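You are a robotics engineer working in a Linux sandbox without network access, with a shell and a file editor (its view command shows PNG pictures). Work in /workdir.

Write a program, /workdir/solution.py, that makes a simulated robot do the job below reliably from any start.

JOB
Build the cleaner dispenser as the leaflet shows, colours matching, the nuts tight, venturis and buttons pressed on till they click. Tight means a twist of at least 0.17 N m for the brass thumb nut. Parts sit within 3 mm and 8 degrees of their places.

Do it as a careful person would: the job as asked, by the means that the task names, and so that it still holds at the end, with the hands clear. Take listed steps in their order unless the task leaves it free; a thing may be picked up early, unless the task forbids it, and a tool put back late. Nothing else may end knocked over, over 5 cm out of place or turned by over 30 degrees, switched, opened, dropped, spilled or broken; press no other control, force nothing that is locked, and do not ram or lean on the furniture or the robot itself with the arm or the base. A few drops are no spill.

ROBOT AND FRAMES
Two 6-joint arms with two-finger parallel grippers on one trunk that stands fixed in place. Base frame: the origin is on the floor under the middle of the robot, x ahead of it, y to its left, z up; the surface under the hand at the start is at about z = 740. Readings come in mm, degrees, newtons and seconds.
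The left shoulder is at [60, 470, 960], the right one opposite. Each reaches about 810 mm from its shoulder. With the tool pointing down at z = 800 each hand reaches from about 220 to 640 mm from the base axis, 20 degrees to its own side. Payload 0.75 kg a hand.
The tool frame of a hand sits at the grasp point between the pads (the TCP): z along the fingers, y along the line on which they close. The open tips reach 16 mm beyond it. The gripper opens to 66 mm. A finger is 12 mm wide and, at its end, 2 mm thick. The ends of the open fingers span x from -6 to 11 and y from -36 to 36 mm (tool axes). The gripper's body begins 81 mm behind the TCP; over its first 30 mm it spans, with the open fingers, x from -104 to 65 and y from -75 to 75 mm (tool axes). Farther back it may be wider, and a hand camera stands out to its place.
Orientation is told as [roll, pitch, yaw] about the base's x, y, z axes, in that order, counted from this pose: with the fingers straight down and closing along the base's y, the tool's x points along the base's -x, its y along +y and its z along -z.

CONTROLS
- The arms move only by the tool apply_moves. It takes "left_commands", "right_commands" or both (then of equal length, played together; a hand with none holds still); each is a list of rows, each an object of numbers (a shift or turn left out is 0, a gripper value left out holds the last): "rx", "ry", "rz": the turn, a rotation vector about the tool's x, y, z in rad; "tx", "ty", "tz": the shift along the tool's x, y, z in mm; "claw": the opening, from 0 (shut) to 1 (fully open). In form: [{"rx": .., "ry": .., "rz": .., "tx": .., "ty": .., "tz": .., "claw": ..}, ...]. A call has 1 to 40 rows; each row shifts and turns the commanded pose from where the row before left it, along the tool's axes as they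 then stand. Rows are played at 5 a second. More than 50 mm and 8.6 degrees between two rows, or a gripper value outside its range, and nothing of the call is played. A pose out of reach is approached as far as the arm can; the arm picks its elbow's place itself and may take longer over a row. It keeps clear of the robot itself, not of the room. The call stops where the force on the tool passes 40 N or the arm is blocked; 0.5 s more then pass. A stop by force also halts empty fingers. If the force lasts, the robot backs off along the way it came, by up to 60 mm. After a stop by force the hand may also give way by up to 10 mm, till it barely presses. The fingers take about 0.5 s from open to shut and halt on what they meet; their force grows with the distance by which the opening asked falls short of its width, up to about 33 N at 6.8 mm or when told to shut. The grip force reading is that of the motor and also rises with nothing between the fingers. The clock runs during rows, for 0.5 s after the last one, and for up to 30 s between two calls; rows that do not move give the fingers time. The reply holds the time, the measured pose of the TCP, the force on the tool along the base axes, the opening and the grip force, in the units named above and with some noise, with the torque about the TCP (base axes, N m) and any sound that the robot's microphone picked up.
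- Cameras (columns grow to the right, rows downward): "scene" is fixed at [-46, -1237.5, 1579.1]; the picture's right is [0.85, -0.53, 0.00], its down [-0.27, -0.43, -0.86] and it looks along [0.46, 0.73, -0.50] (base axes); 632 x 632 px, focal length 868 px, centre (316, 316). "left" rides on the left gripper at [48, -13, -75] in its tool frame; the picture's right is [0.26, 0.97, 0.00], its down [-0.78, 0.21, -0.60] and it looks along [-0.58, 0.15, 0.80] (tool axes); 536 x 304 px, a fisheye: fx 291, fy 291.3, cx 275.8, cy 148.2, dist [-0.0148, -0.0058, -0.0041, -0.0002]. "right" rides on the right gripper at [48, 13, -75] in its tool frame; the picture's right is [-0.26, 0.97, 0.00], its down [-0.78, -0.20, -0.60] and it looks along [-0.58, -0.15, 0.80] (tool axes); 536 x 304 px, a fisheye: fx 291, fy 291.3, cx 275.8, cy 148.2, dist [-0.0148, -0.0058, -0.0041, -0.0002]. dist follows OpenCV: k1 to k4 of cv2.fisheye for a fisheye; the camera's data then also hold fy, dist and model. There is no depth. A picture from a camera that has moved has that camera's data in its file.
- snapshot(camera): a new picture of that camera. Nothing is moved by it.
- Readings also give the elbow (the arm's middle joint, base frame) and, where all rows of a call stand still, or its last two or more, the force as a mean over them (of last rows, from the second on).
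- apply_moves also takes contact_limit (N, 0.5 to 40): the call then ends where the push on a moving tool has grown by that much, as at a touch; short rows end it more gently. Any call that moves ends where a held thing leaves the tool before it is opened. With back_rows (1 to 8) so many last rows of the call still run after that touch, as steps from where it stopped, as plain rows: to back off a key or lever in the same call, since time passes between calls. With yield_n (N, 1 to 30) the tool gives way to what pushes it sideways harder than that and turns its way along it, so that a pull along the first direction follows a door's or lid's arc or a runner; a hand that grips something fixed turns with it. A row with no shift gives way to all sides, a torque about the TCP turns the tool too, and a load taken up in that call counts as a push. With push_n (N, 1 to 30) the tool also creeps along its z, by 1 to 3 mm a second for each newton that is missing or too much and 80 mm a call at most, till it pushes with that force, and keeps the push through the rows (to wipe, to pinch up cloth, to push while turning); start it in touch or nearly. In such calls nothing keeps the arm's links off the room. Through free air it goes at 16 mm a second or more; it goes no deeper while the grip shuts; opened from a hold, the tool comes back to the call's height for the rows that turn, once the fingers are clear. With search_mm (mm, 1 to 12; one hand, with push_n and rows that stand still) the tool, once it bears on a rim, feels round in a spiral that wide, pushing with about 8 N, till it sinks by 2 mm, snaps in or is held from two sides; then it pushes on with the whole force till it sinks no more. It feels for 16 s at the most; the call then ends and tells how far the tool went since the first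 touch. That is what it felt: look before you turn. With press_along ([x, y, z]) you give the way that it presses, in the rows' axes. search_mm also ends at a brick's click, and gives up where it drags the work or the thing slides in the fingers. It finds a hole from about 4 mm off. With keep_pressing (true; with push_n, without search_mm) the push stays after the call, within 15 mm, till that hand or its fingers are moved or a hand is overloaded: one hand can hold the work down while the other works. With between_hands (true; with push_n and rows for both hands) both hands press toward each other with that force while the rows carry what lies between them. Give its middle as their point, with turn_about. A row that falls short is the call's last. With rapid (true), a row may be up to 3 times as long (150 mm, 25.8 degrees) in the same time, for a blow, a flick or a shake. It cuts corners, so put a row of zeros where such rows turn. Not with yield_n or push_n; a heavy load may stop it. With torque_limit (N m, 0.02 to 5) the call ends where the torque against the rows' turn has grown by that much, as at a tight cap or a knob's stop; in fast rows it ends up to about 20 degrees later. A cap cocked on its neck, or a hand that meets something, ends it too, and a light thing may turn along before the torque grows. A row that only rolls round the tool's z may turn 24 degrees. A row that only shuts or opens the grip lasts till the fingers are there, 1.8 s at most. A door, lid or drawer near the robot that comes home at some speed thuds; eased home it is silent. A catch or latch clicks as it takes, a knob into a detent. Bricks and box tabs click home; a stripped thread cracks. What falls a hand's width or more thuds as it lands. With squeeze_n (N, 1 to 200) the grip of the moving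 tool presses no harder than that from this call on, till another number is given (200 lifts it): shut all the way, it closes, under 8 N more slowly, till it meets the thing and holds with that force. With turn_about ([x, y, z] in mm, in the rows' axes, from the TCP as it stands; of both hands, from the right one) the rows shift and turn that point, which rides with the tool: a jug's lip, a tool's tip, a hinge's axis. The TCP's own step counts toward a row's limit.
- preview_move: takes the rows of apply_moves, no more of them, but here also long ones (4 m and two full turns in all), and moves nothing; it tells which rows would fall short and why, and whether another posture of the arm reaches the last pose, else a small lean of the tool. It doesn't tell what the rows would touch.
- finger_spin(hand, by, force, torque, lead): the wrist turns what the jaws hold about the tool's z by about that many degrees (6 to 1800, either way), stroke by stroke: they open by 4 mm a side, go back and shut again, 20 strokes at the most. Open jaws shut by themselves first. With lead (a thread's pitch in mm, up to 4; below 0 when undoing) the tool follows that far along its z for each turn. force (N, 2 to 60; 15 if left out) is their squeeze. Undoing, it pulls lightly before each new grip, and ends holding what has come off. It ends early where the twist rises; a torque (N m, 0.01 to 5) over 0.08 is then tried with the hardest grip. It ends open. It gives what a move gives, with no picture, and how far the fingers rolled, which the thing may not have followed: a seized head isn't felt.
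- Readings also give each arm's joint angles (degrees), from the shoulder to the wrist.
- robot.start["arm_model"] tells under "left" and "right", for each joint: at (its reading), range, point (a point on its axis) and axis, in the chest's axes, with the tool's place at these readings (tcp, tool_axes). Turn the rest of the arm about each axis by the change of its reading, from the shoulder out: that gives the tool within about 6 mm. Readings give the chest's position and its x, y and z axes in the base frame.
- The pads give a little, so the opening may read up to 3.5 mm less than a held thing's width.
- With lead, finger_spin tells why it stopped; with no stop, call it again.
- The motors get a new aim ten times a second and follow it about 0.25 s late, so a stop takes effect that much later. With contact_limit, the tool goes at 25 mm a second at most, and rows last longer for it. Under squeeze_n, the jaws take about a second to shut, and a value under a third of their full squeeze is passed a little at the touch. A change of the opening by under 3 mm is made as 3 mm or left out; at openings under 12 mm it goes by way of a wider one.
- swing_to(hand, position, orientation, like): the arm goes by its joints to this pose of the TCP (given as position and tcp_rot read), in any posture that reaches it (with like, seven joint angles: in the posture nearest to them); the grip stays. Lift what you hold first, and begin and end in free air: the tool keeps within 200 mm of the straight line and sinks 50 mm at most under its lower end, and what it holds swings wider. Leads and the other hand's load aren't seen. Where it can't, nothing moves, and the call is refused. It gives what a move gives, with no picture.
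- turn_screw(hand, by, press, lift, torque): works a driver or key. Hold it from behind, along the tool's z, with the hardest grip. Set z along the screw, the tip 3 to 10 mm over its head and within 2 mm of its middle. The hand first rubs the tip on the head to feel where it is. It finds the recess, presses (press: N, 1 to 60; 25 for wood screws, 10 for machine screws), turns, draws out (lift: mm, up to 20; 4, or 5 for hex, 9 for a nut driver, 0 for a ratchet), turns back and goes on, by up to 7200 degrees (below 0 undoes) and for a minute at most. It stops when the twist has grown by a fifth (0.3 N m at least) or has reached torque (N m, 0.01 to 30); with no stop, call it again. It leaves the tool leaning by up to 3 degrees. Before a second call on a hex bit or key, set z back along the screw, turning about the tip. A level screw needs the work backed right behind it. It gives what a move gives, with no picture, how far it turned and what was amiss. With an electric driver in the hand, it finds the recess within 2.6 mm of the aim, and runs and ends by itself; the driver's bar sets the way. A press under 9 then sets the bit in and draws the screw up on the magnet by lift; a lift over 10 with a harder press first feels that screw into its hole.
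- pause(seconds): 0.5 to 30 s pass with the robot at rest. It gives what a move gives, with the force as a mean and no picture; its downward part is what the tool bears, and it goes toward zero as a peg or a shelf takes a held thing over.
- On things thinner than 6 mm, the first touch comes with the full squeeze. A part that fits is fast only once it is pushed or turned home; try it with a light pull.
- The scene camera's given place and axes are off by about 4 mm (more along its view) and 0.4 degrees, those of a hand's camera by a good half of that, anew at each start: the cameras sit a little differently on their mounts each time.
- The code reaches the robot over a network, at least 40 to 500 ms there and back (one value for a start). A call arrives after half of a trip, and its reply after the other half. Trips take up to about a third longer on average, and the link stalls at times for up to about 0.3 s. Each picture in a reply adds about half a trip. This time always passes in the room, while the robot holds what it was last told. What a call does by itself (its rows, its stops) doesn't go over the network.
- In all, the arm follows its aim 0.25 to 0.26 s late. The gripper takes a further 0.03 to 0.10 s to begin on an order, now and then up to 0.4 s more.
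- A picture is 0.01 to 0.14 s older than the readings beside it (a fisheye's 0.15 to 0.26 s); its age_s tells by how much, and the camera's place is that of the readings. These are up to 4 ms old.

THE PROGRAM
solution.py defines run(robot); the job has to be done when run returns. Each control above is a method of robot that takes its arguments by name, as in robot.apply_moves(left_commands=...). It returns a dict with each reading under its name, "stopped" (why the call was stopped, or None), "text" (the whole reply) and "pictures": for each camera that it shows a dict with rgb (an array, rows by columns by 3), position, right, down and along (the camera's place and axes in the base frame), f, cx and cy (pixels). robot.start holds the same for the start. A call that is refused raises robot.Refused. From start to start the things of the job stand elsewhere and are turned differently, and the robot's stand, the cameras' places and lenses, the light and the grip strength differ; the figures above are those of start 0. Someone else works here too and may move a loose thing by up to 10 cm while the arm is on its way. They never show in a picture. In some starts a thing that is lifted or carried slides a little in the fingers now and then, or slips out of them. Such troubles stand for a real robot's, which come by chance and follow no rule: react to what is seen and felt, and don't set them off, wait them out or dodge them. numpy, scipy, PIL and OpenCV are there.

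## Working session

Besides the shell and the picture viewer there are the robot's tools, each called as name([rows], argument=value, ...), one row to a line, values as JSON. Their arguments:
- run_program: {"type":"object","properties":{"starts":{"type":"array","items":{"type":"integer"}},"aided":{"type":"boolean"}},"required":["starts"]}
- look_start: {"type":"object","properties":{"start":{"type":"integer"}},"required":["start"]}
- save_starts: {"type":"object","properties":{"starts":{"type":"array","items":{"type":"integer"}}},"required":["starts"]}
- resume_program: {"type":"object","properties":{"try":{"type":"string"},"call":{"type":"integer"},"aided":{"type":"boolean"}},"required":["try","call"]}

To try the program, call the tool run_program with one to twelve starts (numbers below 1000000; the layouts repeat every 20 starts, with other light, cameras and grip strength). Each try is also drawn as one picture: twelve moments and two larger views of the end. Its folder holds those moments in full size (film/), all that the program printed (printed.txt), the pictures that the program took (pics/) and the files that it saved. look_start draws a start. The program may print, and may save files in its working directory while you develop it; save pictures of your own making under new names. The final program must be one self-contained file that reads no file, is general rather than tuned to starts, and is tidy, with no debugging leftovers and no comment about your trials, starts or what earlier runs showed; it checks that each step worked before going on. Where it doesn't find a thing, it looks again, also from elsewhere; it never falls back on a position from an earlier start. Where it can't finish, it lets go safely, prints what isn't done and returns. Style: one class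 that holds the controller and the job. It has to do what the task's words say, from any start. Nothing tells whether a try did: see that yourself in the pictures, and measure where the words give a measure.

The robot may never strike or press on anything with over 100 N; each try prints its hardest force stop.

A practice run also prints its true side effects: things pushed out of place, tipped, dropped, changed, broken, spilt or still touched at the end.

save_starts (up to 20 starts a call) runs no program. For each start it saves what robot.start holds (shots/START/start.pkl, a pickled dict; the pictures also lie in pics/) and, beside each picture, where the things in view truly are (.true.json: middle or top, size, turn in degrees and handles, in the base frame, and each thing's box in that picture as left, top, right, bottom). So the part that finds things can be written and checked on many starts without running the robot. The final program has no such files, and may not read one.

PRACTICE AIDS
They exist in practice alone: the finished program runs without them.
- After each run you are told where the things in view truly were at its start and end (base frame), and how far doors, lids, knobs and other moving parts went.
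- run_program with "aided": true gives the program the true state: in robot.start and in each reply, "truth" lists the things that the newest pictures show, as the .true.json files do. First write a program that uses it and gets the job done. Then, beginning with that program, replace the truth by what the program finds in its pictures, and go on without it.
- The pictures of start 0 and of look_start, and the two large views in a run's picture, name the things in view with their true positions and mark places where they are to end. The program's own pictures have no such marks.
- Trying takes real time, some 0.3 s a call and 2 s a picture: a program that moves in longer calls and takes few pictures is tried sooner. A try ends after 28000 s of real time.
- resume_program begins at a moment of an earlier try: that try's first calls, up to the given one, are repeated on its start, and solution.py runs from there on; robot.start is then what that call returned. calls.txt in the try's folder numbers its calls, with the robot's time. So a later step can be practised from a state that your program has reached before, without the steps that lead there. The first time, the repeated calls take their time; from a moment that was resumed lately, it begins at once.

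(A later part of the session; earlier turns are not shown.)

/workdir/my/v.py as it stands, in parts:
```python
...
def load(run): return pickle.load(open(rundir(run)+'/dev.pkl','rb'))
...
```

```bash
cd /workdir; cat src/a_geom.py src/b_parts.py src/c_vision.py
```

```text
from types import SimpleNamespace

import cv2
import numpy as np
from scipy.spatial.transform import Rotation

TABLE = 740.0
UP = np.array([0.0, 0.0, 1.0])
FINGERS_DOWN = np.diag([-1.0, 1.0, -1.0])
PICTURE_NOISE = [0.12, 0.12, 0.12, 0.06, 0.06, 0.06]


# ---------------------------------------------------------------- poses

def turn(vector):
    return cv2.Rodrigues(np.asarray(vector, float))[0]


def turn_vector(rotation):
    return Rotation.from_matrix(rotation).as_rotvec()


def about_z(degrees):
    return turn(UP * np.radians(degrees))


def pose(rotation, position):
    result = np.eye(4)
    result[:3, :3], result[:3, 3] = rotation, position
    return result


def shift(x, y, z):
    return pose(np.eye(3), [x, y, z])


def standing(x, y, yaw, z=TABLE):
    return pose(about_z(yaw), [x, y, z])


def inverse(frame):
    return pose(frame[:3, :3].T, -frame[:3, :3].T @ frame[:3, 3])


def carry(frame, points):
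    return np.asarray(points, float) @ frame[:3, :3].T + frame[:3, 3]


def twist_pose(twist):
    """The pose of a small shift (mm) and turn (rad)."""
    return pose(turn(twist[3:]), twist[:3])


def pose_twist(frame):
    return np.r_[frame[:3, 3], turn_vector(frame[:3, :3])]


def adjoint(frame):
    """Takes a twist from a frame's own axes and origin to those of its parent."""
    rotation = frame[:3, :3]
    result = np.kron(np.eye(2), rotation)
    result[:3, 3:] = np.cross(frame[:3, 3], rotation.T).T
    return result


def tool_axes(angles):
    return Rotation.from_euler("xyz", angles, degrees=True).as_matrix() @ FINGERS_DOWN


def unit(vector):
    vector = np.asarray(vector, float)
    return vector / (np.linalg.norm(vector, axis=-1, keepdims=True) + 1e-12)


def heading(vector):
    return float(np.degrees(np.arctan2(vector[1], vector[0])))


def wrap(degrees, period=360.0):
    return (degrees + period / 2) % period - period / 2


def angle_between(a, b):
    return float(np.degrees(np.arccos(np.clip(unit(a) @ unit(b), -1, 1))))


def variances(spread):
    """The covariance of a twist whose parts are unsure by so many mm and degrees."""
    return np.diag(np.r_[spread[:3], np.radians(spread[3:])] ** 2)


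def on_table(points):
    return (points[..., 0] > 190) & (points[..., 0] < 770) & (points[..., 1] > -650) & (points[..., 1] < 450)


# ---------------------------------------------------------------- the parts, in mm, standing on z = 0

COLOURS = {
    "table": (112, 134, 148), "steel": (142, 134, 120), "wall": (95, 90, 85), "stud": (190, 185, 175),
    "grey": (66, 64, 62), "hole": (20, 20, 20), "black": (50, 47, 45), "white": (200, 192, 180),
    "brass": (160, 112, 35), "red": (172, 48, 38), "blue": (48, 82, 150), "green": (52, 120, 60),
    "yellow": (205, 155, 30), "purple": (105, 48, 135), "orange": (200, 85, 28), "wire": (150, 148, 142),
    "port": (95, 88, 80)}


def block(colour, x, y, z, drawn=True):
    return np.mean([x, y, z], 1), np.ptp([x, y, z], axis=1) / 2, (0, 0, 0), COLOURS[colour], drawn


def rod(colour, radius, span, at=(0, 0), axis=2, drawn=True):
    return (np.insert(np.array(at, float), axis, np.mean(span)), np.insert([radius * 1.0] * 2, axis, np.ptp(span) / 2),
            np.arange(3) != axis, COLOURS[colour], drawn)


def spot(colour, radius, z, at=(0, 0), layer=1):
    return rod(colour, radius, (z, z + 0.02 * layer), at)


def make_solid(pieces):
    centre, half, across, colour, drawn = (np.array(column) for column in zip(*pieces))
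    low, high = (centre - half).min(0), (centre + half).max(0)
    across = across.astype(bool)
    return SimpleNamespace(centre=centre, half=half, across=across, round=across.any(1),
                           radius=(half * across).max(1), colour=colour.astype(float), drawn=drawn,
                           low=low, high=high, middle=(low + high) / 2, extent=np.linalg.norm(high - low) / 2)


FINGER_CONTOUR = [(16.92, 19.7, -25), (8.64, 0.37, 17.6), (-1.35, 0, 16.55), (-21.53, 5.54, -40)]
FINGER_HULLS = [
    FINGER_CONTOUR + [(-25, 7, -60), (19.6, 26, -40), (19.6, 5, -39), (10, 12, -70)],
    [(x, y, z) for y in (5, 25) for x, z in ((20, -39), (26, -42), (29.5, -48), (29, -54), (21, -60), (19, -80), (0, -80))]]


# ---------------------------------------------------------------- cameras

def make_view(picture):
    """A picture with its lens, ready for measuring."""
    rgb = np.asarray(picture["rgb"], np.float32)
    axes = np.array([picture["right"], picture["down"], picture["along"]], float).T
    view = SimpleNamespace(
        rgb=cv2.GaussianBlur(rgb, (0, 0), 0.6), size=np.array(rgb.shape[1::-1]), dist=picture.get("dist"),
        focal=np.array([picture["f"], picture.get("fy", picture["f"])], float),
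        centre=np.array([picture["cx"], picture["cy"]], float) - 0.5,
        read=pose(Rotation.from_matrix(axes).as_matrix(), picture["position"]),
        hidden=np.zeros(rgb.shape[:2], bool), balance=np.zeros(3))
    return view


def distort(view, angle):
    return angle * (1 + sum(k * angle ** (2 * i + 2) for i, k in enumerate(view.dist)))


def project(view, points):
    points = np.asarray(points, float)
    if view.dist is None:
        return points[..., :2] / np.maximum(points[..., 2:], 1e-6) * view.focal + view.centre
    radius = np.hypot(points[..., 0], points[..., 1]) + 1e-9
    angle = np.minimum(np.arctan2(radius, points[..., 2]), 1.5)
    return points[..., :2] * (distort(view, angle) / radius)[..., None] * view.focal + view.centre


def sight_lines(view, pixels):
    flat = (np.asarray(pixels, float) - view.centre) / view.focal
    radius = np.hypot(flat[..., 0], flat[..., 1]) + 1e-9
    angles = np.linspace(0, 1.5, 600)
    angle = np.arctan(radius) if view.dist is None else np.interp(radius, distort(view, angles), angles)
    return np.concatenate([flat * (np.sin(angle) / radius)[..., None], np.cos(angle)[..., None]], -1)


def is_shown(view, pixels, border=3):
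    inside = np.all((pixels >= border) & (pixels <= view.size - 1 - border), -1)
    at = np.clip(np.round(pixels).astype(int), 0, view.size - 1)
    return inside & ~view.hidden[at[..., 1], at[..., 0]]


def colours_at(image, pixels):
    grid = pixels.reshape(len(pixels), -1, 2).astype(np.float32)
    found = cv2.remap(image, grid, None, cv2.INTER_LINEAR, borderMode=cv2.BORDER_REPLICATE)
    return found.reshape(pixels.shape[:-1] + (3,))


def tone(rgb):
    """Log brightness and two log colour contrasts, which shade hardly changes."""
    rgb = np.maximum(rgb, 0)
    level = rgb.mean(-1, keepdims=True)
    red, green, blue = np.moveaxis(np.log(rgb + 0.15 * level + 6), -1, 0)
    return np.stack([np.log(level[..., 0] + 8), (red - blue) * 0.707, (2 * green - red - blue) * 0.408], -1)


# ---------------------------------------------------------------- solids

def cast(solid, origin, lines):
    """Where lines from one point first meet a solid: distance, piece and normal."""
    offset = (origin - solid.centre)[None]
    reciprocal = 1 / np.where(np.abs(lines) < 1e-9, 1e-9, lines)[:, None]
    middle, spread = -offset * reciprocal, solid.half[None] * np.abs(reciprocal)
    enter, leave = middle - spread, middle + spread
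    enter = np.where(solid.across[None], -np.inf, enter)
    leave = np.where(solid.across[None], np.inf, leave)
    face = enter.argmax(2)
    near, far = enter.max(2), leave.min(2)
    a = lines ** 2 @ solid.across.T + 1e-12
    b = lines @ (offset[0] * solid.across).T
    c = (offset[0] ** 2 * solid.across).sum(1) - solid.radius ** 2
    root = np.sqrt(np.maximum(b * b - a * c, 0))
    on_barrel = solid.round & ((-b - root) / a > near)
    near = np.where(on_barrel, (-b - root) / a, near)
    far = np.where(solid.round, np.minimum(far, (-b + root) / a), far)
    near = np.where((near < far) & (near > 0), near, np.inf)
    piece = near.argmin(1)
    each = np.arange(len(lines))
    distance = near[each, piece]
    radial = (origin + np.minimum(distance, 1e5)[:, None] * lines - solid.centre[piece]) * solid.across[piece]
    flat = -np.eye(3)[face[each, piece]] * np.sign(lines)
    barrel = on_barrel[each, piece]
    return distance, piece * 4 + np.where(barrel, 3, face[each, piece]), np.where(barrel[:, None], unit(radial), flat)


def outline(solid, origin, step):
    """Points on a solid's edges and contours as seen from a point, an angle of step apart."""
    pieces, spots, tangents = [], [], []
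    eye = np.eye(3)
    for index in np.flatnonzero(solid.drawn):
        half, gap = solid.half[index], step * np.linalg.norm(origin - solid.centre[index])
        toward = origin - solid.centre[index]
        lines = []
        if solid.round[index]:
            axis = int(np.argmin(solid.across[index]))
            first, second, radius = (axis + 1) % 3, (axis + 2) % 3, solid.radius[index]
            angles = np.linspace(0, 2 * np.pi, max(8, int(2 * np.pi * radius / gap)), endpoint=False)[:, None]
            for end in (1, -1) if half[axis] > 0.2 else (1 if toward[axis] > 0 else -1,):
                spots.append(np.cos(angles) * eye[first] + np.sin(angles) * eye[second] + end * eye[axis])
                tangents.append(np.cos(angles) * eye[second] - np.sin(angles) * eye[first])
                pieces.append(np.full(len(angles), index))
            away = np.hypot(toward[first], toward[second])
            if away > radius:
                for side in (1, -1):
                    angle = np.arctan2(toward[second], toward[first]) + side * np.arccos(radius / away)
                    lines.append((np.cos(angle) * eye[first] + np.sin(angle) * eye[second], axis))
        else:
            for axis in range(3):
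                first, second = (axis + 1) % 3, (axis + 2) % 3
                for a, b in ((1, 1), (1, -1), (-1, 1), (-1, -1)):
                    facing = a * toward[first] > half[first] or b * toward[second] > half[second]
                    if facing and (half[2] > 0.2 or axis == 2 or (a if first == 2 else b) > 0):
                        lines.append((a * eye[first] + b * eye[second], axis))
        for base, axis in lines:
            count = int(2 * half[axis] / gap + 0.5)
            along = (np.arange(count)[:, None] + 0.5) / max(count, 1) * 2 - 1
            spots.append(base + along * eye[axis])
            tangents.append(np.tile(eye[axis], (count, 1)))
            pieces.append(np.full(count, index))
    return np.concatenate(pieces), np.concatenate(spots), np.concatenate(tangents)


def render(view, bodies, pixels, up):
    """What the pixels should show, given solids and their poses in the camera's frame."""
    lines = sight_lines(view, pixels)
    depth = np.full(len(lines), np.inf)
    label = np.full(len(lines), -1)
    colour = np.tile(np.array(COLOURS["table"], float), (len(lines), 1))
    for number, (solid, frame) in enumerate(bodies):
        middle = carry(frame, solid.middle)
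        near = np.flatnonzero(middle @ middle - np.maximum(lines @ middle, 0) ** 2 < solid.extent ** 2)
        if len(near):
            distance, face, normal = cast(solid, inverse(frame)[:3, 3], lines[near] @ frame[:3, :3])
            front = distance < depth[near]
            light = 0.72 + 0.28 * normal[front] @ (up @ frame[:3, :3])
            near = near[front]
            depth[near], label[near] = distance[front], number * 1000 + face[front]
            colour[near] = solid.colour[face[front] // 4] * light[:, None]
    return depth, label, colour


def edge_points(view, bodies, chosen, up, spacing):
    """The visible edge points of the chosen bodies, with the colours due on their two sides."""
    rows = []
    for number in chosen:
        solid, frame = bodies[number]
        piece, spot, tangent = outline(solid, inverse(frame)[:3, 3], spacing / view.focal[0])
        point = carry(frame, solid.centre[piece] + spot * solid.half[piece])
        rows.append(np.c_[point, tangent @ frame[:3, :3].T, number * 250 + piece, spot])
    rows = np.vstack(rows)
    rows = rows[(rows[:, 2] > 5) & is_shown(view, project(view, rows[:, :3]))]
    point, pixel = rows[:, :3], project(view, rows[:, :3])
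    along = project(view, point + 0.05 * rows[:, 3:6]) - pixel
    normal = unit(along)[:, ::-1] * [1, -1]
    probes = pixel[:, None] + normal[:, None] * np.array([-2.0, -0.2, 0.2, 2.0])[:, None]
    depth, label, colour = render(view, bodies, probes.reshape(-1, 2), up)
    depth, label, colour = depth.reshape(-1, 4), label.reshape(-1, 4), colour.reshape(-1, 4, 3)
    distance = np.linalg.norm(point, axis=1)
    own = (label[:, 1:3] // 4 == rows[:, 6:7]) & (np.abs(depth[:, 1:3] - distance[:, None]) < 3 + 0.02 * distance[:, None])
    due = tone(colour[:, [0, 3]])
    contrast = np.linalg.norm((due[:, 1] - due[:, 0]) * [1, 2, 2], axis=1)
    clean = np.abs(tone(colour[:, 1:3]) - due).max((1, 2)) < 0.2 + 0.15 * contrast
    keep = own.any(1) & (label[:, 1] != label[:, 2]) & (contrast > 0.2) & clean
    return SimpleNamespace(point=point[keep], pixel=pixel[keep], normal=normal[keep], due=due[keep],
                           step=unit(colour[keep, 3] - colour[keep, 0]), open=label[keep][:, [0, 3]] < 0,
                           piece=rows[keep, 6].astype(int), spot=rows[keep, 7:])


def edge_likeness(view, edges, before, after):
    """How well (0 to 1) the tones found on both sides of each edge point fit those that are due."""
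    due, open_side = edges.due[:, None], edges.open[:, None]
    found = np.stack([before, after], 2) - view.balance
    slack = 0.11 + 0.22 * np.linalg.norm(due[..., 1:], axis=-1)
    slack = slack + 0.1 * np.linalg.norm(due[:, :, 0, 1:] - due[:, :, 1, 1:], axis=-1)[..., None]
    hue = np.exp(-0.5 * ((found[..., 1:] - due[..., 1:]) ** 2).sum(-1) / slack ** 2)
    hue = np.where(open_side, 0.3 + 0.7 * hue, hue).prod(-1)
    jump, due_jump = found[:, :, 1] - found[:, :, 0], due[:, :, 1] - due[:, :, 0]
    bright = np.exp(-0.5 * ((jump[..., 0] - due_jump[..., 0]) / (0.3 + 0.45 * np.abs(due_jump[..., 0]))) ** 2)
    weights = np.array([1.0, 4.0, 4.0])
    share = (jump * due_jump) @ weights / (due_jump ** 2 @ weights)
    return hue * bright * np.clip(share * 3, 0, 1)


def best_shifts(view, edges, reach, count):
    """The shifts of the whole outline in the picture that fit best."""
    stride = 2 if reach < 45 else 3
    line = np.arange(-(int(reach) // stride), int(reach) // stride + 1) * stride
    grid = np.stack(np.meshgrid(line, line), -1).reshape(-1, 2)
    some = slice(None, None, max(1, len(edges.point) // 140))
    edges = SimpleNamespace(**{name: values[some] for name, values in vars(edges).items()})
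    places = edges.pixel[:, None] + grid
    tones = tone(view.rgb).astype(np.float32)
    sides = [colours_at(tones, places + side * edges.normal[:, None]) for side in (-2.5, 2.5)]
    likeness = np.where(is_shown(view, places), edge_likeness(view, edges, *sides), 0.1)
    score = likeness.mean(0) * (1 - 0.25 * (grid ** 2).sum(1) / reach ** 2)
    found = []
    for _ in range(count):
        best = grid[score.argmax()]
        if found and score.max() < 0.7 * found[0][1]:
            break
        found.append((best, score.max()))
        score[np.linalg.norm(grid - best, axis=1) < 7] = -1
    return [best for best, _ in found]


def edge_candidates(view, edges, reach):
    """Along each edge point's normal: where the picture has edges, and how well each fits."""
    offsets = np.arange(-reach - 2, reach + 2.1, 0.5)
    places = edges.pixel[:, None] + edges.normal[:, None] * offsets[:, None]
    aside = edges.normal[:, None, ::-1] * [1, -1]
    profile = sum(colours_at(view.rgb, places + k * aside) for k in (-1, 0, 1)) / 3
    level = (profile * edges.step[:, None]).sum(-1)
    slope = level[:, 2:] - level[:, :-2]
    left, mid, right = slope[:, 2:-4], slope[:, 3:-3], slope[:, 4:-2]
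    peak = (mid > left) & (mid >= right) & (mid > 1.2) & is_shown(view, places[:, 4:-4])
    where = offsets[4:-4] + 0.25 * (left - right) / np.minimum(left + right - 2 * mid, -1e-6) * peak
    tones = tone(profile)
    return where, edge_likeness(view, edges, tones[:, :-8], tones[:, 8:]) * peak


def pixel_jacobian(view, points):
    """How pixels move with a twist of the points in the camera's frame."""
    base = project(view, points)
    by_shift = np.stack([(project(view, points + 0.01 * axis) - base) / 0.01 for axis in np.eye(3)], -1)
    return np.concatenate([by_shift, np.cross(points[:, None], by_shift)], -1)


def settle_outline(view, edges_at, prior, twist):
    """Draws an outline onto the picture's edges, from a first twist."""
    weight_of_prior = np.linalg.inv(prior)
    for reach, widths in ((8, (4, 3, 2.2, 1.6)), (5, (2.2, 1.5, 1.1)), (3, (1.2, 0.9, 0.7, 0.7))):
        edges = edges_at(twist_pose(twist))
        if len(edges.point) < 8:
            return None
        where, likeness = edge_candidates(view, edges, reach)
        slopes = np.einsum("ni,nij->nj", edges.normal, pixel_jacobian(view, edges.point))
        change = np.zeros(6)
        for width in widths:
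            miss = where - (slopes @ change)[:, None]
            share = likeness * np.exp(-0.5 * (miss / width) ** 2)
            total = share.sum(1)
            trust = total / (total + 0.1)
            scale = 1 / (max(width, 0.8) ** 2 * max(1.0, np.sqrt(trust.sum() / 12)))
            miss = (share * miss).sum(1) / (total + 1e-9)
            information = scale * slopes.T @ (slopes * trust[:, None])
            pull = scale * slopes.T @ (trust * miss)
            last = np.linalg.solve(information + weight_of_prior, pull - weight_of_prior @ (twist + change))
            change = change + last
        twist = pose_twist(twist_pose(change) @ twist_pose(twist))
    return SimpleNamespace(twist=twist, information=information, pull=pull - information @ last,
                           quality=float(trust.mean()), support=float(trust.sum()), edges=edges, trust=trust,
                           miss=miss + slopes @ (change - last), surprise=float(twist @ weight_of_prior @ twist))


def fit_outline(view, edges_at, prior, tries=2):
    """Finds the twist (camera frame) that lays an outline on the picture; None if it is out of sight."""
    edges = edges_at(np.eye(4))
    if len(edges.point) < 8:
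        return None
    slopes = pixel_jacobian(view, edges.point)
    mean = slopes.mean(0)
    spread = mean @ prior @ mean.T
    reach = min(3 * np.sqrt(np.linalg.eigvalsh(spread)[1]), 75)
    starts = [np.zeros(2)] if reach < 6 else best_shifts(view, edges, reach, tries)
    gain = prior @ mean.T @ np.linalg.inv(spread + np.eye(2))
    results = [settle_outline(view, edges_at, prior, gain @ start) for start in starts]
    results = [result for result in results if result is not None]
    return max(results, key=lambda r: r.quality * r.support ** 0.25 * np.exp(-r.surprise / 200), default=None)


def fit(view, bodies, chosen, up, prior, tries=2):
    """Fits the chosen bodies as one rigid group, the others hiding what they hide."""
    def edges_at(move):
        moved = [(solid, move @ frame if k in chosen else frame) for k, (solid, frame) in enumerate(bodies)]
        return edge_points(view, moved, chosen, up, 4.0)
    return fit_outline(view, edges_at, prior, tries)


def finger_points(points, side, opening):
    points = np.array(points, float)
    points[..., 1] = side * (points[..., 1] + opening / 2)
    return points


def finger_edges(view, tool, opening, contour=None):
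    """The fingers' own contour, for a pose of the tool in the camera's frame."""
    contour = np.array(FINGER_CONTOUR if contour is None else contour)
    points, normals = [], []
    for side in (-1, 1):
        corners = carry(tool, finger_points(contour, side, opening))
        for start, end, count in zip(corners, corners[1:], (22, 7, 22)):
            line = start + np.linspace(0.06, 0.94, count)[:, None] * (end - start)
            along = unit(project(view, line + 0.01 * (end - start)) - project(view, line))
            points.append(line)
            normals.append(along[:, ::-1] * [-side, side])
    points, normals = np.vstack(points), np.vstack(normals)
    count = len(points)
    due = tone(np.array([COLOURS["black"], COLOURS["table"]], float))
    return SimpleNamespace(point=points, pixel=project(view, points), normal=normals, due=np.tile(due, (count, 1, 1)),
                           step=np.full((count, 3), 0.577), open=np.tile([False, True], (count, 1)),
                           piece=np.zeros(count, int), spot=np.zeros((count, 3)))


def finger_mask(view, tool, opening):
    mask = np.zeros(view.hidden.shape, np.uint8)
    for side in (-1, 1):
        for hull in FINGER_HULLS:
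            corners = carry(tool, finger_points(hull, side, opening))
            between = corners[:, None, None] + np.linspace(0, 0.5, 4)[:, None] * (corners[None] - corners[:, None])[:, :, None]
            cv2.fillConvexPoly(mask, cv2.convexHull(np.round(project(view, between.reshape(-1, 3))).astype(np.int32)), 1)
    return cv2.dilate(mask, np.ones((5, 5), np.uint8)) > 0
```

```bash
cd /workdir; cat src/d_arm.py src/e_core.py
```

```text
# ---------------------------------------------------------------- arms

JOINTS = [0, 1, 3, 4, 5, 6]
STIFFNESS = np.array([43.0, 265.0, 227.0, 10.0, 37.0, 10.4])
FRICTION = np.radians([0.24, 0.8, 0.5, 0.12, 0.15, 0.38])
LEAST_STEP = np.radians([0.04, 0.05, 0.08, 0.1, 0.1, 0.15])
WRIST = 200.0
REACH = 597.0
FULL_OPENING = 66.0
OFFSETS, STAND, MOUNT, PLAY = (slice(k, k + 6) for k in (0, 6, 12, 18))
ARM_DOUBT = np.r_[np.radians([1.5, 1.5, 2, 2.5, 2.5, 2.5]), [1.0] * 3, [0.002] * 3,
                  [1.5, 1.5, 2.5], [0.005] * 3, [0.5] * 3, [0.002] * 3]


def read_pose(reply, hand):
    return pose(tool_axes(reply[hand + "_tcp_rot"]), reply[hand + "_position"])


def make_arm(start, hand, slot):
    model = start["arm_model"][hand]
    chest = np.array([0.0, 0.0, round(start["chest position"][2])])
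    points = np.array(model["point"])[JOINTS] + chest
    tool = pose(Rotation.from_matrix(np.transpose(model["tool_axes"])).as_matrix(), model["tcp"] + chest)
    mount = inverse(read_pose(start, hand)) @ make_view(start["pictures"][hand]).read
    home = np.radians(model["at"])[JOINTS]
    return SimpleNamespace(
        hand=hand, side=1 if hand == "left" else -1, slot=slot, home=home, limits=np.radians(model["range"])[JOINTS],
        points=points, axes=unit(np.array(model["axis"])[JOINTS]), home_tool=tool, shoulder=points[1],
        mount=mount, offsets=np.zeros(6), stand=np.eye(4), play=np.eye(4),
        angles=home, aim=home, opening=FULL_OPENING, held=None, balance=np.zeros(3),
        lag=np.radians([0, 0.5, 0.1, 0, 0, 0]), friction=FRICTION.copy())


def links(arm, angles):
    """The tool's pose, and each joint's axis and a point on it."""
    frame, axes, points = np.eye(4), np.empty((6, 3)), np.empty((6, 3))
    for k in range(6):
        axes[k], points[k] = frame[:3, :3] @ arm.axes[k], carry(frame, arm.points[k])
        rotation = turn(arm.axes[k] * (angles[k] - arm.home[k]))
        frame = frame @ pose(rotation, arm.points[k] - rotation @ arm.points[k])
    return frame @ arm.home_tool, axes, points


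def solve_angles(arm, tool, angles):
    for _ in range(40):
        frame, axes, points = links(arm, angles)
        miss = np.r_[tool[:3, 3] - frame[:3, 3], 300 * turn_vector(tool[:3, :3] @ frame[:3, :3].T)]
        if np.linalg.norm(miss) < 0.003:
            break
        slopes = np.vstack([np.cross(axes, frame[:3, 3] - points).T, 300 * axes.T])
        step = np.linalg.solve(slopes.T @ slopes + 4 * np.eye(6), slopes.T @ miss)
        angles = angles + step * min(1, 0.3 / np.abs(step).max())
    return angles


def joint_sag(arm, angles, force=(0, 0, 0)):
    """How far each joint's aim must lead it to bear the arm and to exert a force at the fingers."""
    tool, axes, points = links(arm, angles)
    loads = [(2, 7.85 * UP, (points[1] + 2 * points[2]) / 3), (3, 7.26 * UP, (points[2] + points[4]) / 2),
             (6, 9.32 * UP, points[5] + tool[:3, :3] @ [-8, 0, -25]), (6, force, carry(tool, [3, 0, 12]))]
    torque = sum((np.arange(6) < count) * (axes * np.cross(place - points, load)).sum(1) for count, load, place in loads)
    return torque / 1000 / STIFFNESS


def wrist_of(tool):
    return tool[:3, 3] - WRIST * tool[:3, 2]


def stretch(arm, tool):
    return float(np.linalg.norm(wrist_of(tool) - arm.shoulder))


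def bearing(arm, point):
    return heading(np.asarray(point)[:2] - arm.shoulder[:2])


def leaning(azimuth, tilt):
    """The tool's axes with the fingers down, leaning by tilt toward azimuth and closing across it."""
    return about_z(azimuth) @ turn([0, -np.radians(tilt), 0]) @ FINGERS_DOWN


def drawn_in(arm, tool):
    """The pose shifted toward the shoulder, if it is out of reach."""
    outward = wrist_of(tool) - arm.shoulder
    return shift(*-unit(outward) * max(0.0, np.linalg.norm(outward) - REACH - 3)) @ tool


def between(start, end, step, degrees):
    """Poses from start to end, the wrist going straight."""
    rotation = turn_vector(end[:3, :3] @ start[:3, :3].T)
    length = max(np.linalg.norm(end[:3, 3] - start[:3, 3]) / step, np.degrees(np.linalg.norm(rotation)) / degrees)
    path = []
    for share in np.linspace(0, 1, int(length) + 2)[1:]:
        axes = turn(rotation * share) @ start[:3, :3]
        path.append(pose(axes, (1 - share) * wrist_of(start) + share * wrist_of(end) + WRIST * axes[:, 2]))
    return path


def rows_between(start, end):
    step = pose_twist(inverse(start) @ end)
    count = int(max(np.linalg.norm(step[:3]) / 49, np.degrees(np.linalg.norm(step[3:])) / 8.4)) + 1
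    return [dict(zip(("tx", "ty", "tz", "rx", "ry", "rz"),
                     map(float, np.r_[turn(-step[3:] * k / count) @ step[:3], step[3:]] / count))) for k in range(count)]


def sense_of(travel):
    """Which way each joint slides; 0 where it should stay."""
    return np.sign(travel) * np.clip(np.abs(travel) / LEAST_STEP - 1, 0, 1)


def aim_for(arm, angles, sense, force=(0, 0, 0)):
    return angles + joint_sag(arm, angles, force) + arm.lag + arm.friction * sense


def raised(arm, tool, height, at):
    """A pose higher up, leaning out about a point of the tool, so that no joint sticks on the way down."""
    point = carry(tool, at)
    lean = turn(about_z(bearing(arm, point)) @ [0, -np.radians(0.13 * height), 0])
    return pose(lean, point + height * UP - lean @ point) @ tool


def viewpoint(arm, point, distance, tilt=0.0, swerve=0.0, spin=0.0, sight=26.0):
    """A tool pose within reach from which the camera sees a point between the open fingers."""
    line = np.array([-np.sin(np.radians(sight)), 0, np.cos(np.radians(sight))])
    for lean in np.arange(tilt, 50, 2.5):
        axes = leaning(bearing(arm, point) + swerve, lean) @ about_z(spin)
        tool = pose(axes, point - axes @ (distance * line + arm.mount[:3, 3] * [1, 0, 1]))
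        if stretch(arm, tool) <= REACH - 5:
            break
    return drawn_in(arm, tool)


class Setback(Exception):
    """A step did not work out."""


class Assembler:
    """Drives both arms, keeps track of the parts and builds the dispenser."""

    def __init__(self, robot):
        self.robot = robot
        self.arms = [make_arm(robot.start, hand, 24 * k) for k, hand in enumerate(("left", "right"))]
        self.left, self.right = self.arms
        self.doubt = np.diag(np.tile(ARM_DOUBT, 2) ** 2)
        self.things = []
        self.chassis = None
        self.heard = ""
        self.take_readings(robot.start)

    # ------------------------------------------------------------ moving

    def call(self, control, **arguments):
        reply = getattr(self.robot, control)(**arguments)
        self.heard += reply["text"]
        self.take_readings(reply)
        return reply

    def take_readings(self, reply):
        for arm in self.arms:
            if arm.hand + "_position" in reply:
                near = np.radians(reply[arm.hand + "_joint angles"])[JOINTS]
                self.note_angles(arm, solve_angles(arm, read_pose(reply, arm.hand), near))
                arm.opening = reply[arm.hand + "_gripper_width"]

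    def note_angles(self, arm, angles):
        """What was learnt about the arm's play holds less, the farther the arm has gone since."""
        kept = np.exp(-max(0.0, np.linalg.norm((angles - arm.angles) * [1, 0.6, 0.4, 0.5, 0.5, 0.4]) - 0.002) / 0.5)
        play = np.arange(len(self.doubt))[arm.slot:][PLAY]
        self.doubt[play] *= kept
        self.doubt[:, play] *= kept
        self.doubt[play, play] += (1 - kept ** 2) * ARM_DOUBT[PLAY] ** 2
        arm.play, arm.angles = twist_pose(kept * pose_twist(arm.play)), angles

    def tool(self, arm):
        """Where the tool truly is."""
        return arm.stand @ links(arm, arm.angles + arm.offsets)[0] @ arm.play

    def angles_for(self, arm, tool, near):
        goal = drawn_in(arm, inverse(arm.stand) @ tool @ inverse(arm.play))
        return solve_angles(arm, goal, near + arm.offsets) - arm.offsets

    def swing(self, arm, aim):
        """Gives the joints an aim outright, which is more exact than rows are."""
        frame = links(arm, aim)[0]
        angles = Rotation.from_matrix(frame[:3, :3] @ FINGERS_DOWN).as_euler("xyz", degrees=True)
        stopped = self.call("swing_to", hand=arm.hand, position=frame[:3, 3].tolist(), orientation=angles.tolist(),
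                            like=np.insert(np.degrees(aim), 2, 0).tolist())["stopped"]
        self.call("pause", seconds=0.5)
        arm.aim = arm.angles if stopped else aim
        return stopped

    def play_aims(self, arm, aims, rest=1, opening=None, **options):
        """Plays joint aims as rows. Tells why the call stopped, or None."""
        frames = [links(arm, aim)[0] for aim in [arm.aim] + aims]
        rows = [row for start, end in zip(frames, frames[1:]) for row in rows_between(start, end)]
        rows += [{"tx": 0.0} for _ in range(rest)]
        if opening is not None:
            rows[0]["claw"] = float(np.clip(opening / FULL_OPENING, 0, 1))
        for first in range(0, len(rows), 40):
            reply = self.call("apply_moves", **{arm.hand + "_commands": rows[first:first + 40]}, **options)
            if reply["stopped"] or "out of reach" in reply["text"]:
                arm.aim = arm.angles
                return reply["stopped"] or "out of reach"
        arm.aim = aims[-1] if aims else arm.aim
        return None

    def glide(self, arm, *waypoints, step=30.0, force=(0, 0, 0), **options):
        """Takes the tool through true poses, leading each joint by its sag, its friction and the force to exert."""
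        corners, angles, aims = (self.tool(arm),) + waypoints, arm.angles, []
        paths = [between(start, end, step, 7.0) for start, end in zip(corners, corners[1:])]
        paths[-1][-1:] = between(([corners[-2]] + paths[-1])[-2], corners[-1], step / 3, 2.5)
        for path in paths:
            steps = [angles]
            for tool in path:
                steps.append(self.angles_for(arm, tool, steps[-1]))
            for k, angles in enumerate(steps):
                sense = sense_of(steps[min(k + 2, len(path))] - steps[max(0, min(k - 1, len(path) - 3))])
                aims.append(aim_for(arm, angles, sense, force) if k else aim_for(arm, angles, 0.7 * sense))
        return self.play_aims(arm, aims, **options)

    def settle(self, arm, goal, learning=0.0, force=(0, 0, 0)):
        """Goes a short way to a true pose; in free air, the lag of the joints is learnt from what is missed."""
        angles = self.angles_for(arm, goal, arm.angles)
        sense = sense_of(angles - arm.angles)
        stopped = self.swing(arm, aim_for(arm, angles, sense, force))
        missed = angles - arm.angles
        if not stopped and np.abs(missed).max() < np.radians(3):
            missed = learning * missed * (np.abs(sense) == 1)
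            arm.lag = arm.lag + 0.88 * missed
            arm.friction = np.clip(arm.friction + 0.12 * missed * sense, 0.6 * FRICTION, 1.6 * FRICTION)
        return stopped

    def miss(self, arm, goal, at):
        return carry(goal, at) - carry(self.tool(arm), at)

    def lead_in(self, arm, goal, at):
        """The pose from which every joint slides to the goal."""
        angles = self.angles_for(arm, raised(arm, goal, 10, at), arm.angles) - np.radians([0.4, 0, 0, 0.45, 0, 0.6])
        return arm.stand @ links(arm, angles + arm.offsets)[0] @ arm.play

    def align(self, arm, goal, at, within=0.45, attempts=6):
        """Comes down to a pose again and again, till a point of the tool is where it should be."""
        for attempt in range(attempts):
            self.glide(arm, self.lead_in(arm, goal, at))
            self.settle(arm, goal, learning=0.55 if attempt else 0.9)
            if np.linalg.norm(self.miss(arm, goal, at) * [1, 1, 0.3]) <= within * (1 + 0.15 * attempt):
                break

    def set_fingers(self, arm, opening, **options):
        return self.play_aims(arm, [], rest=4, opening=opening, **options)
```

```bash
cd /workdir; cat src/f_sense.py my/v.py my/models.py my/ba.py my/view.py my/truth.py; cat solution.py
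```

```text
    # ------------------------------------------------------------ keeping track

    def place_of(self, thing):
        """The pose of a thing, or of the tool of an arm, in the base frame."""
        if thing is None:
            return np.eye(4)
        return self.tool(thing) if hasattr(thing, "hand") else self.place_of(thing.holder) @ thing.frame

    def slopes_of(self, thing):
        """How a thing or a tool moves in the base frame with each of the unknowns."""
        slopes = np.zeros((6, len(self.doubt)))
        if thing is None:
            return slopes
        own = slopes[:, thing.slot:]
        if hasattr(thing, "hand"):
            _, axes, points = links(thing, thing.angles + thing.offsets)
            own[:, OFFSETS] = np.vstack([np.cross(points, axes).T, axes.T])
            own[:, STAND], own[:, PLAY] = adjoint(shift(*thing.shoulder)), adjoint(self.tool(thing))
            return slopes
        own[:, :6] = adjoint(self.place_of(thing.holder) @ shift(*thing.frame[:3, 3]))
        return slopes + self.slopes_of(thing.holder)

    def camera(self, arm):
        return self.tool(arm) @ arm.mount

    def put_down(self, thing, holder, frame, spread, about=None):
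        """Notes where a thing is on its holder, and how unsure that is (mm and degrees, about a point)."""
        if thing.slot is None:
            thing.slot, self.doubt = len(self.doubt), np.pad(self.doubt, (0, 6))
            self.things.append(thing)
        thing.holder, thing.frame = holder, frame
        own = slice(thing.slot, thing.slot + 6)
        lever = adjoint(shift(*(np.zeros(3) if about is None else about - frame[:3, 3])))
        self.doubt[own] = self.doubt[:, own] = 0
        self.doubt[own, own] = lever @ variances(spread) @ lever.T

    def loosen(self, thing, spread):
        own = slice(thing.slot, thing.slot + 6)
        self.doubt[own, own] += variances(spread)

    def correct(self, change):
        for arm in self.arms:
            own = change[arm.slot:]
            arm.offsets = arm.offsets + own[OFFSETS]
            arm.stand = shift(*arm.shoulder) @ twist_pose(own[STAND]) @ shift(*-arm.shoulder) @ arm.stand
            arm.mount, arm.play = arm.mount @ twist_pose(own[MOUNT]), arm.play @ twist_pose(own[PLAY])
        for thing in self.things:
            own = change[thing.slot:]
            thing.frame = pose(turn(own[3:6]) @ thing.frame[:3, :3], thing.frame[:3, 3] + own[:3])

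    def absorb(self, slopes, prior, result, keep_doubt=False):
        """Takes a fitted outline into the estimate of the arms and the things."""
        shared = self.doubt @ slopes.T
        self.correct(shared @ np.linalg.solve(prior, result.twist))
        if not keep_doubt:
            self.doubt -= shared @ np.linalg.solve(np.eye(6) + result.information @ prior, result.information) @ shared.T
            self.doubt = (self.doubt + self.doubt.T) / 2

    # ------------------------------------------------------------ looking

    def look(self, arm):
        """A picture of the hand's camera, its fingers masked and its colours balanced on the table's."""
        view = make_view(self.call("snapshot", camera=arm.hand)["pictures"][arm.hand])
        view.arm, view.hidden = arm, finger_mask(view, inverse(arm.mount), arm.opening)
        pixels = np.mgrid[8:view.size[0] - 8:12, 8:view.size[1] - 8:12].reshape(2, -1).T.astype(float)
        ground = self.on_level(view, pixels, TABLE)
        bare = is_shown(view, pixels) & (render(view, self.bodies(view), pixels, UP)[1] < 0) & on_table(ground)
        if bare.sum() > 40:
            arm.balance = np.median(tone(colours_at(view.rgb, pixels[bare])), 0) - tone(np.array(COLOURS["table"]))
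        view.balance = arm.balance
        return view

    def on_level(self, view, pixels, height):
        """Where the sight lines of pixels meet a level plane."""
        camera = self.camera(view.arm)
        lines = sight_lines(view, pixels) @ camera[:3, :3].T
        return camera[:3, 3] + lines * (camera[2, 3] - height) / np.maximum(-lines[..., 2:], 1e-3)

    def bodies(self, view):
        from_base = inverse(self.camera(view.arm))
        return [(thing.solid, from_base @ self.place_of(thing)) for thing in self.things]

    def sight_slopes(self, view, thing):
        """How a thing moves before the camera with each of the unknowns."""
        slopes = adjoint(inverse(self.camera(view.arm))) @ (self.slopes_of(thing) - self.slopes_of(view.arm))
        slopes[:, view.arm.slot:][:, MOUNT] -= np.eye(6)
        return slopes

    def measure(self, view, thing, least=0.4):
        """Fits a thing's outline in a picture and learns from it. Gives the fit, or None if it was not seen."""
        number = [other is thing for other in self.things].index(True)
        for first in (True, False):
            bodies, slopes = self.bodies(view), self.sight_slopes(view, thing)
            lever = adjoint(bodies[number][1] @ shift(*thing.solid.middle))
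            prior = slopes @ self.doubt @ slopes.T + lever @ variances(PICTURE_NOISE) @ lever.T
            result = fit(view, bodies, [number], self.camera(view.arm)[2, :3], prior)
            if result is None or result.quality < least or result.support < 9 or result.surprise > 40:
                return None
            again = first and np.linalg.norm(np.linalg.solve(lever, result.twist) * [1, 1, 1, 200, 200, 200]) > 6
            self.absorb(slopes, prior, result, keep_doubt=again)
            if not again:
                return result

    def measure_fingers(self, view):
        """Learns from the fingers' outline how the camera sits on the hand."""
        arm, hidden = view.arm, view.hidden
        slopes = np.zeros((6, len(self.doubt)))
        slopes[:, arm.slot:][:, MOUNT] = -np.eye(6)
        prior = slopes @ self.doubt @ slopes.T + variances([0.1] * 3 + [0.03] * 3)
        view.hidden = np.zeros_like(hidden)
        result = fit_outline(view, lambda move: finger_edges(view, move @ inverse(arm.mount), arm.opening), prior)
        if result is not None and result.quality > 0.4:
            self.absorb(slopes, prior, result)
        view.hidden = finger_mask(view, inverse(arm.mount), arm.opening)
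        return result

import os; os.environ['OMP_NUM_THREADS']='1'; os.environ['OPENBLAS_NUM_THREADS']='1'
import glob,pickle,sys,time,json
for _f in sorted(glob.glob('/workdir/src/[a-d]_*.py')): exec(compile(open(_f).read(),_f,'exec'))
_cls=''.join(open(_f).read() for _f in sorted(glob.glob('/workdir/src/[e-y]_*.py')))
open('/workdir/my/_cls.py','w').write(_cls) if not os.path.exists('/workdir/my/_cls.py') or open('/workdir/my/_cls.py').read()!=_cls else None
exec(compile(_cls,'/workdir/my/_cls.py','exec'))
from view import sheet
np.set_printoptions(precision=2,suppress=True,linewidth=200)
def rundir(run): return glob.glob(f'/workdir/runs/{int(run):03d}_*')[0]
def load(run): return pickle.load(open(rundir(run)+'/dev.pkl','rb'))
def draw(p,view,r,s=2,crop=None):
    im=cv2.resize(np.ascontiguousarray(p['rgb']),None,fx=s,fy=s,interpolation=cv2.INTER_CUBIC)
    for rr in (r if isinstance(r,list) else [r]):
        if rr is None: continue
        for u,t in zip(rr.edges.pixel,rr.trust):
            c=np.round((u+.5)*s-.5).astype(int); cv2.circle(im,tuple(map(int,c)),1,(0,255,0) if t>.5 else (255,0,255),-1)
    return im
from v import *
CH=dict(th=6.,wall=27.,wy=84.5,vy=47.,pitch=68.,vr=19.,vh=38.,ring=14.6,bore=12.5,sx=110.,pr=8.7,ph=38.,sr=2.95,sh=63.,pipe=7.9,pz=16.,c1=11.2,c2=-28.7,g1=7.6,g2=6.7,ct=3.,cl=3.25,chh=21.,ly=-69.9,lw=28.65,lh=9.,hw=135.,fy=-83.,br=11.,b0=-151.,b1=-135.5,rr=18.5)
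def chassis(P):
    p=SimpleNamespace(**P)
    o=[block('steel',(-p.hw,p.hw),(p.fy,87),(3,p.th),False),block('wall',(-p.hw,p.hw),(p.wy,87),(p.th,p.wall),False),
       rod('grey',p.pipe,(p.b1,p.sx),(p.vy,p.pz),0),rod('brass',p.br,(p.b0,p.b1),(p.vy,p.pz),0)]
    for k,c in zip((-1,0,1),('red','blue','green')):
        x=k*p.pitch
        o+=[rod('grey',p.vr,(p.th,p.vh),(x,p.vy)),spot(c,p.rr,p.vh,(x,p.vy)),spot('grey',p.ring,p.vh,(x,p.vy),2),spot('hole',p.bore,p.vh,(x,p.vy),3),
            block(c,(x-p.lw,x+p.lw),(p.ly-p.lh,p.ly+p.lh),(p.th,p.th+.05))]
        for y,g in((p.c1,p.g1),(p.c2,p.g2)):
            for s in(-1,1): o.append(block('black',(x+s*g,x+s*(g+p.ct)),(y-p.cl,y+p.cl),(p.th,p.chh)))
    for s in(-1,1): o+=[rod('grey',p.pr,(p.th,p.ph),(s*p.sx,p.vy)),rod('stud',p.sr,(p.ph,p.sh),(s*p.sx,p.vy))]
    return make_solid(o)
VE=dict(w=10.,l=16.,h=20.,pr=8.,ph=32.,hr=4.3,py=0.,az=10.,s1=32.,sr=6.8,b1=-49.,br=6.2)
def venturi(P,c=None):
    p=SimpleNamespace(**P)
    return make_solid([block('white',(-p.w,p.w),(-p.l,p.l),(0,p.h)),rod('white',p.pr,(p.h,p.ph),(0,p.py)),spot('port',p.hr,p.ph,(0,p.py)),rod('white',p.sr,(p.l,p.s1),(0,p.az),1),rod('white',p.br,(p.b1,-p.l),(0,p.az),1)])
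PI=dict(r=12.,h=18.,sr=4.7,sh=60.)
def piston(P,c):
    p=SimpleNamespace(**P); return make_solid([rod(c,p.r,(0,p.h)),rod(c,p.sr,(p.h,p.sh))])
TI=dict(r=7.5,z0=11.,z1=21.,nr=3.8,h=31.,sr=3.8)
def tip(P,c):
    p=SimpleNamespace(**P); return make_solid([rod(c,p.sr,(0,p.z0)),rod(c,p.r,(p.z0,p.z1)),rod(c,p.nr,(p.z1,p.h))])
BU=dict(r=15.5,h=18.)
def button(P,c): return make_solid([rod(c,P['r'],(0,P['h']))])
NU=dict(r=11.5,h=14.,hr=3.2)
def nut(P,c=None): return make_solid([rod('brass',P['r'],(0,P['h'])),spot('hole',P['hr'],P['h'])])
SP=dict(r=8.,h=22.,hr=6.3)
def spring(P,c=None): return make_solid([rod('wire',P['r'],(0,P['h']))])
CO=dict(l=126.,w=26.,h=15.,hr=5.8,sr=3.8)
def cover(P,c=None):
    p=SimpleNamespace(**P); return make_solid([block('black',(-p.l,p.l),(-p.w,p.w),(0,p.h))]+[spot('hole',p.hr,p.h,(x,0)) for x in(-68,0,68)]+[spot('hole',p.sr,p.h,(x,0)) for x in(-110,110)])
RA=dict(l=60.,w=15.,h=14.)
def rack(P,c=None): return make_solid([block('black',(-P['l'],P['l']),(-P['w'],P['w']),(0,P['h']))])
MODELS=dict(chassis=(lambda P,c=None:chassis(P),CH),venturi=(venturi,VE),piston=(piston,PI),tip=(tip,TI),button=(button,BU),nut=(nut,NU),spring=(spring,SP),cover=(cover,CO),rack=(rack,RA))
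from models import *
masks=pickle.load(open('/workdir/my/masks.pkl','rb'))
def mkview(p):
    v=make_view(p)
    if p['cam']!='scene': v.hidden=masks[p['cam']]
    return v
PRI=adjoint(shift(0,0,-50))@np.diag([5,5,5,.05,.05,.05])**2@adjoint(shift(0,0,-50)).T
def ba(build,P,obs,free,widths=(4,3,2,1.5,1.2,1,.8,.7),sp=2.,verbose=True):
    """obs: namespaces with view, T (body in cam), up, prior, T0, others"""
    P=dict(P); n=len(free)
    for w in widths:
        S=build(P); dS=[]
        for k in free:
            Q=dict(P); Q[k]+=.01; dS.append(build(Q))
        H=np.eye(n)/sp**2; g=np.zeros(n); back=[]; qs=[]
        for o in obs:
            e=edge_points(o.view,[(S,o.T)]+getattr(o,'others',[]),[0],o.up,3.)
            if len(e.point)<8: back.append(None); continue
            where,lk=edge_candidates(o.view,e,int(max(3,2.5*w)))
            sh=lk*np.exp(-.5*(where/w)**2); tot=sh.sum(1); tr=tot/(tot+.1); m=(sh*where).sum(1)/(tot+1e-9)
            Jp=pixel_jacobian(o.view,e.point); A=np.einsum('ni,nij->nj',e.normal,Jp)
            X=S.centre[e.piece]+e.spot*S.half[e.piece]
            B=np.stack([(((s.centre[e.piece]+e.spot*s.half[e.piece]-X)/.01@o.T[:3,:3].T)*A[:,:3]).sum(1) for s in dS],1)
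            W=tr/max(w,.7)**2/2; Wp=np.linalg.inv(o.prior); tw=pose_twist(o.T@inverse(o.T0))
            Haa=A.T@(A*W[:,None])+Wp; Hab=A.T@(B*W[:,None]); ga=A.T@(W*m)-Wp@tw
            K=np.linalg.solve(Haa,np.c_[Hab,ga]); H+=B.T@(B*W[:,None])-Hab.T@K[:,:-1]; g+=B.T@(W*m)-Hab.T@K[:,-1]; back.append(K)
            o.res=SimpleNamespace(edges=e,trust=tr); qs.append((tr.mean(),np.sqrt((tr*m*m).sum()/tr.sum())))
        d=np.linalg.solve(H,g)
        for k,x in zip(free,d): P[k]+=x
        for o,K in zip(obs,back):
            if K is not None: o.T=twist_pose(K[:,-1]-K[:,:-1]@d)@o.T
    sd=np.sqrt(np.diag(np.linalg.inv(H)))
    if verbose: print(len(obs),'views',np.mean(qs,0).round(2),' '.join(f'{k}={P[k]:.2f}({s:.2f})' for k,s in zip(free,sd)))
    return P
def start_obs(p,S,M,prior=PRI,minq=.4,mins=15):
    v=mkview(p); T0=inverse(v.read)@M; up=UP@v.read[:3,:3]
    r=fit(v,[(S,T0)],[0],up,prior)
    if r is None or r.quality<minq or r.support<mins: return None
    return SimpleNamespace(p=p,view=v,T0=T0,T=twist_pose(r.twist)@T0,up=up,prior=prior,res=r,M=M)
import sys,pickle,numpy as np,cv2
from PIL import Image
def sheet(ims,cols,scale=1,name='my/a.png',labels=None):
    ims=[cv2.resize(np.ascontiguousarray(i),None,fx=scale,fy=scale,interpolation=cv2.INTER_CUBIC) for i in ims]
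    H=max(i.shape[0] for i in ims);W=max(i.shape[1] for i in ims)
    rows=(len(ims)+cols-1)//cols; o=np.zeros((rows*H,cols*W,3),np.uint8)
    for k,i in enumerate(ims):
        if labels: cv2.putText(i,str(labels[k]),(4,14),0,.5,(255,255,0),1,cv2.LINE_AA)
        o[k//cols*H:k//cols*H+i.shape[0],k%cols*W:k%cols*W+i.shape[1]]=i
    Image.fromarray(o).save(name if name.startswith('/') else '/workdir/'+name)
if __name__=='__main__':
    import glob
    D=pickle.load(open(glob.glob(f'/workdir/runs/{sys.argv[1]}_*')[0]+'/dev.pkl','rb'))['pics']
    ix=eval(sys.argv[2]); ix=[i for i in ix if i<len(D)]
    sheet([D[i]['rgb'] for i in ix],int(sys.argv[3]),float(sys.argv[4]),labels=[f"{i} {D[i].get('tag','')}" for i in ix],name=sys.argv[5] if len(sys.argv)>5 else 'my/a.png')
import json, numpy as np
def truth(i):
    T={}
    for c in ['scene','left','right']:
        for t in json.load(open(f'shots/{i}/pics/000_{c}.true.json'))['things']:
            T[(t['name'],tuple(t['centre']))]=t
    return list(T.values())
if __name__=='__main__':
    import collections
    A=collections.defaultdict(list)
    for i in range(20):
        for t in truth(i):
            A[t['name']].append(t['centre']+[t['yaw']]+t['size']+t['foot_top_z'])
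            ex=set(t)-{'name','centre','size','yaw','tilt','foot_top_z','box'}
            if ex: print(t)
    for k,v in A.items():
        v=np.array(v); print(k,len(v),v.min(0),v.max(0))
    print(np.array(A['dispenser chassis'])[:,:4])
    print(np.array(A['venturi'])[:,:4].T)
    print(np.array(A['valve cover'])[:,:4].T)
import sys; sys.path.insert(0,'/workdir/my')
from models import *
import copy
def run(robot):
    J=Assembler(robot); pics=[]
    def thing(kind,c,x,y,yaw,z=TABLE,sp=[4,4,.1,.05,.05,3]):
        t=SimpleNamespace(kind=kind,colour=c,solid=MODELS[kind][0](MODELS[kind][1],c),slot=None); J.put_down(t,None,standing(x,y,yaw,z),sp); return t
    ch=thing('chassis',None,*carry(standing(520,-13,-81),[8,-2,0])[:2],-81,sp=[.5,.5,.1,.05,.05,.4])
    def shot(arm,G,tag,ts):
        J.glide(arm,G,rest=3); p=robot.snapshot(camera=arm.hand)['pictures'][arm.hand]; v=J.look(arm); rs=[]
        if tag=='cal': r=J.measure_fingers(v); rs.append(r)
        for t in ts: rs.append(J.measure(v,t))
        if tag=='cal': print(arm.hand[0],[None if r is None else (round(r.quality,2),round(r.surprise,1)) for r in rs],np.degrees(arm.offsets),v.balance)
        pics.append(dict(p,cam=arm.hand,tag=tag,C=J.camera(arm),mount=arm.mount,opening=arm.opening,balance=v.balance,angles=arm.angles))
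    park=lambda a:J.glide(a,pose(leaning(0,0),[300,a.side*420,960]))
    for a in J.arms: J.swing(a,aim_for(a,a.angles,0)); park(a)
    P=lambda *x:np.array(x,float)
    for a in J.arms:
        c=ch.frame[:3,3]+[0,0,20]
        for d,tilt,sw,spin in((300,5,0,0),(240,10,a.side*35,0),(220,25,a.side*-15,35),(200,15,a.side*25,-45),(170,30,a.side*40,0),(280,0,a.side*20,40)):
            shot(a,viewpoint(a,c,d,tilt,sw,spin),'cal',[ch])
        pts=[(400,100),(400,260),(520,180),(520,330),(660,180),(660,320)] if a.side>0 else [(380,-180),(380,-360),(520,-200),(520,-380),(660,-300),(660,-470)]
        for x,y in pts: shot(a,viewpoint(a,P(x,y,750),260,0,0),'survey',[ch])
        L=[('venturi',462,236),('piston',558,241),('tip',699,296)] if a.side>0 else [('spring',376,-225),('button',510,-384),('nut',599,-371),('cover',693,-371)]
        for n,x,y in L:
            for d,tilt,sw,spin in((150,-10,0,0),(150,20,35,0),(160,25,-35,0),(170,5,0,70)):
                G=viewpoint(a,P(x,y,765),d+30*(n=='piston'),tilt,sw,spin,22); G[2,3]=max(G[2,3],830); shot(a,drawn_in(a,G),n,[])
        if a.side<0:
            for y in (80,-100): shot(a,viewpoint(a,P(730,y,900),260,45,-25,sight=26),'leaflet',[])
        park(a)
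    pickle.dump(dict(pics=pics,start=robot.start),open('dev.pkl','wb'))
```

```bash
cd /workdir; python3 -c "
import sys; sys.path.insert(0,'my')
from v import *
D=load(18)['pics']
print([(i,p['tag'],p['cam']) for i,p in enumerate(D)])
"; python3 my/view.py 018 "list(range(6,24))" 3 0.8 my/a.png
```

```text
[(0, 'cal', 'left'), (1, 'cal', 'left'), (2, 'cal', 'left'), (3, 'cal', 'left'), (4, 'cal', 'left'), (5, 'cal', 'left'), (6, 'survey', 'left'), (7, 'survey', 'left'), (8, 'survey', 'left'), (9, 'survey', 'left'), (10, 'survey', 'left'), (11, 'survey', 'left'), (12, 'venturi', 'left'), (13, 'venturi', 'left'), (14, 'venturi', 'left'), (15, 'venturi', 'left'), (16, 'piston', 'left'), (17, 'piston', 'left'), (18, 'piston', 'left'), (19, 'piston', 'left'), (20, 'tip', 'left'), (21, 'tip', 'left'), (22, 'tip', 'left'), (23, 'tip', 'left'), (24, 'cal', 'right'), (25, 'cal', 'right'), (26, 'cal', 'right'), (27, 'cal', 'right'), (28, 'cal', 'right'), (29, 'cal', 'right'), (30, 'survey', 'right'), (31, 'survey', 'right'), (32, 'survey', 'right'), (33, 'survey', 'right'), (34, 'survey', 'right'), (35, 'survey', 'right'), (36, 'spring', 'right'), (37, 'spring', 'right'), (38, 'spring', 'right'), (39, 'spring', 'right'), (40, 'button', 'right'), (41, 'button', 'right'), (42, 'button', 'right'), (43, 'button', 'right'), (44, 'nut', 'right'), (45, 'nut', 'right'), (46, 'nut', 'right'), (47, 'nut', 'right'), (48, 'cover', 'right'), (49, 'cover', 'right'), (50, 'cover', 'right'), (51, 'cover', 'right'), (52, 'leaflet', 'right'), (53, 'leaflet', 'right')]
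```

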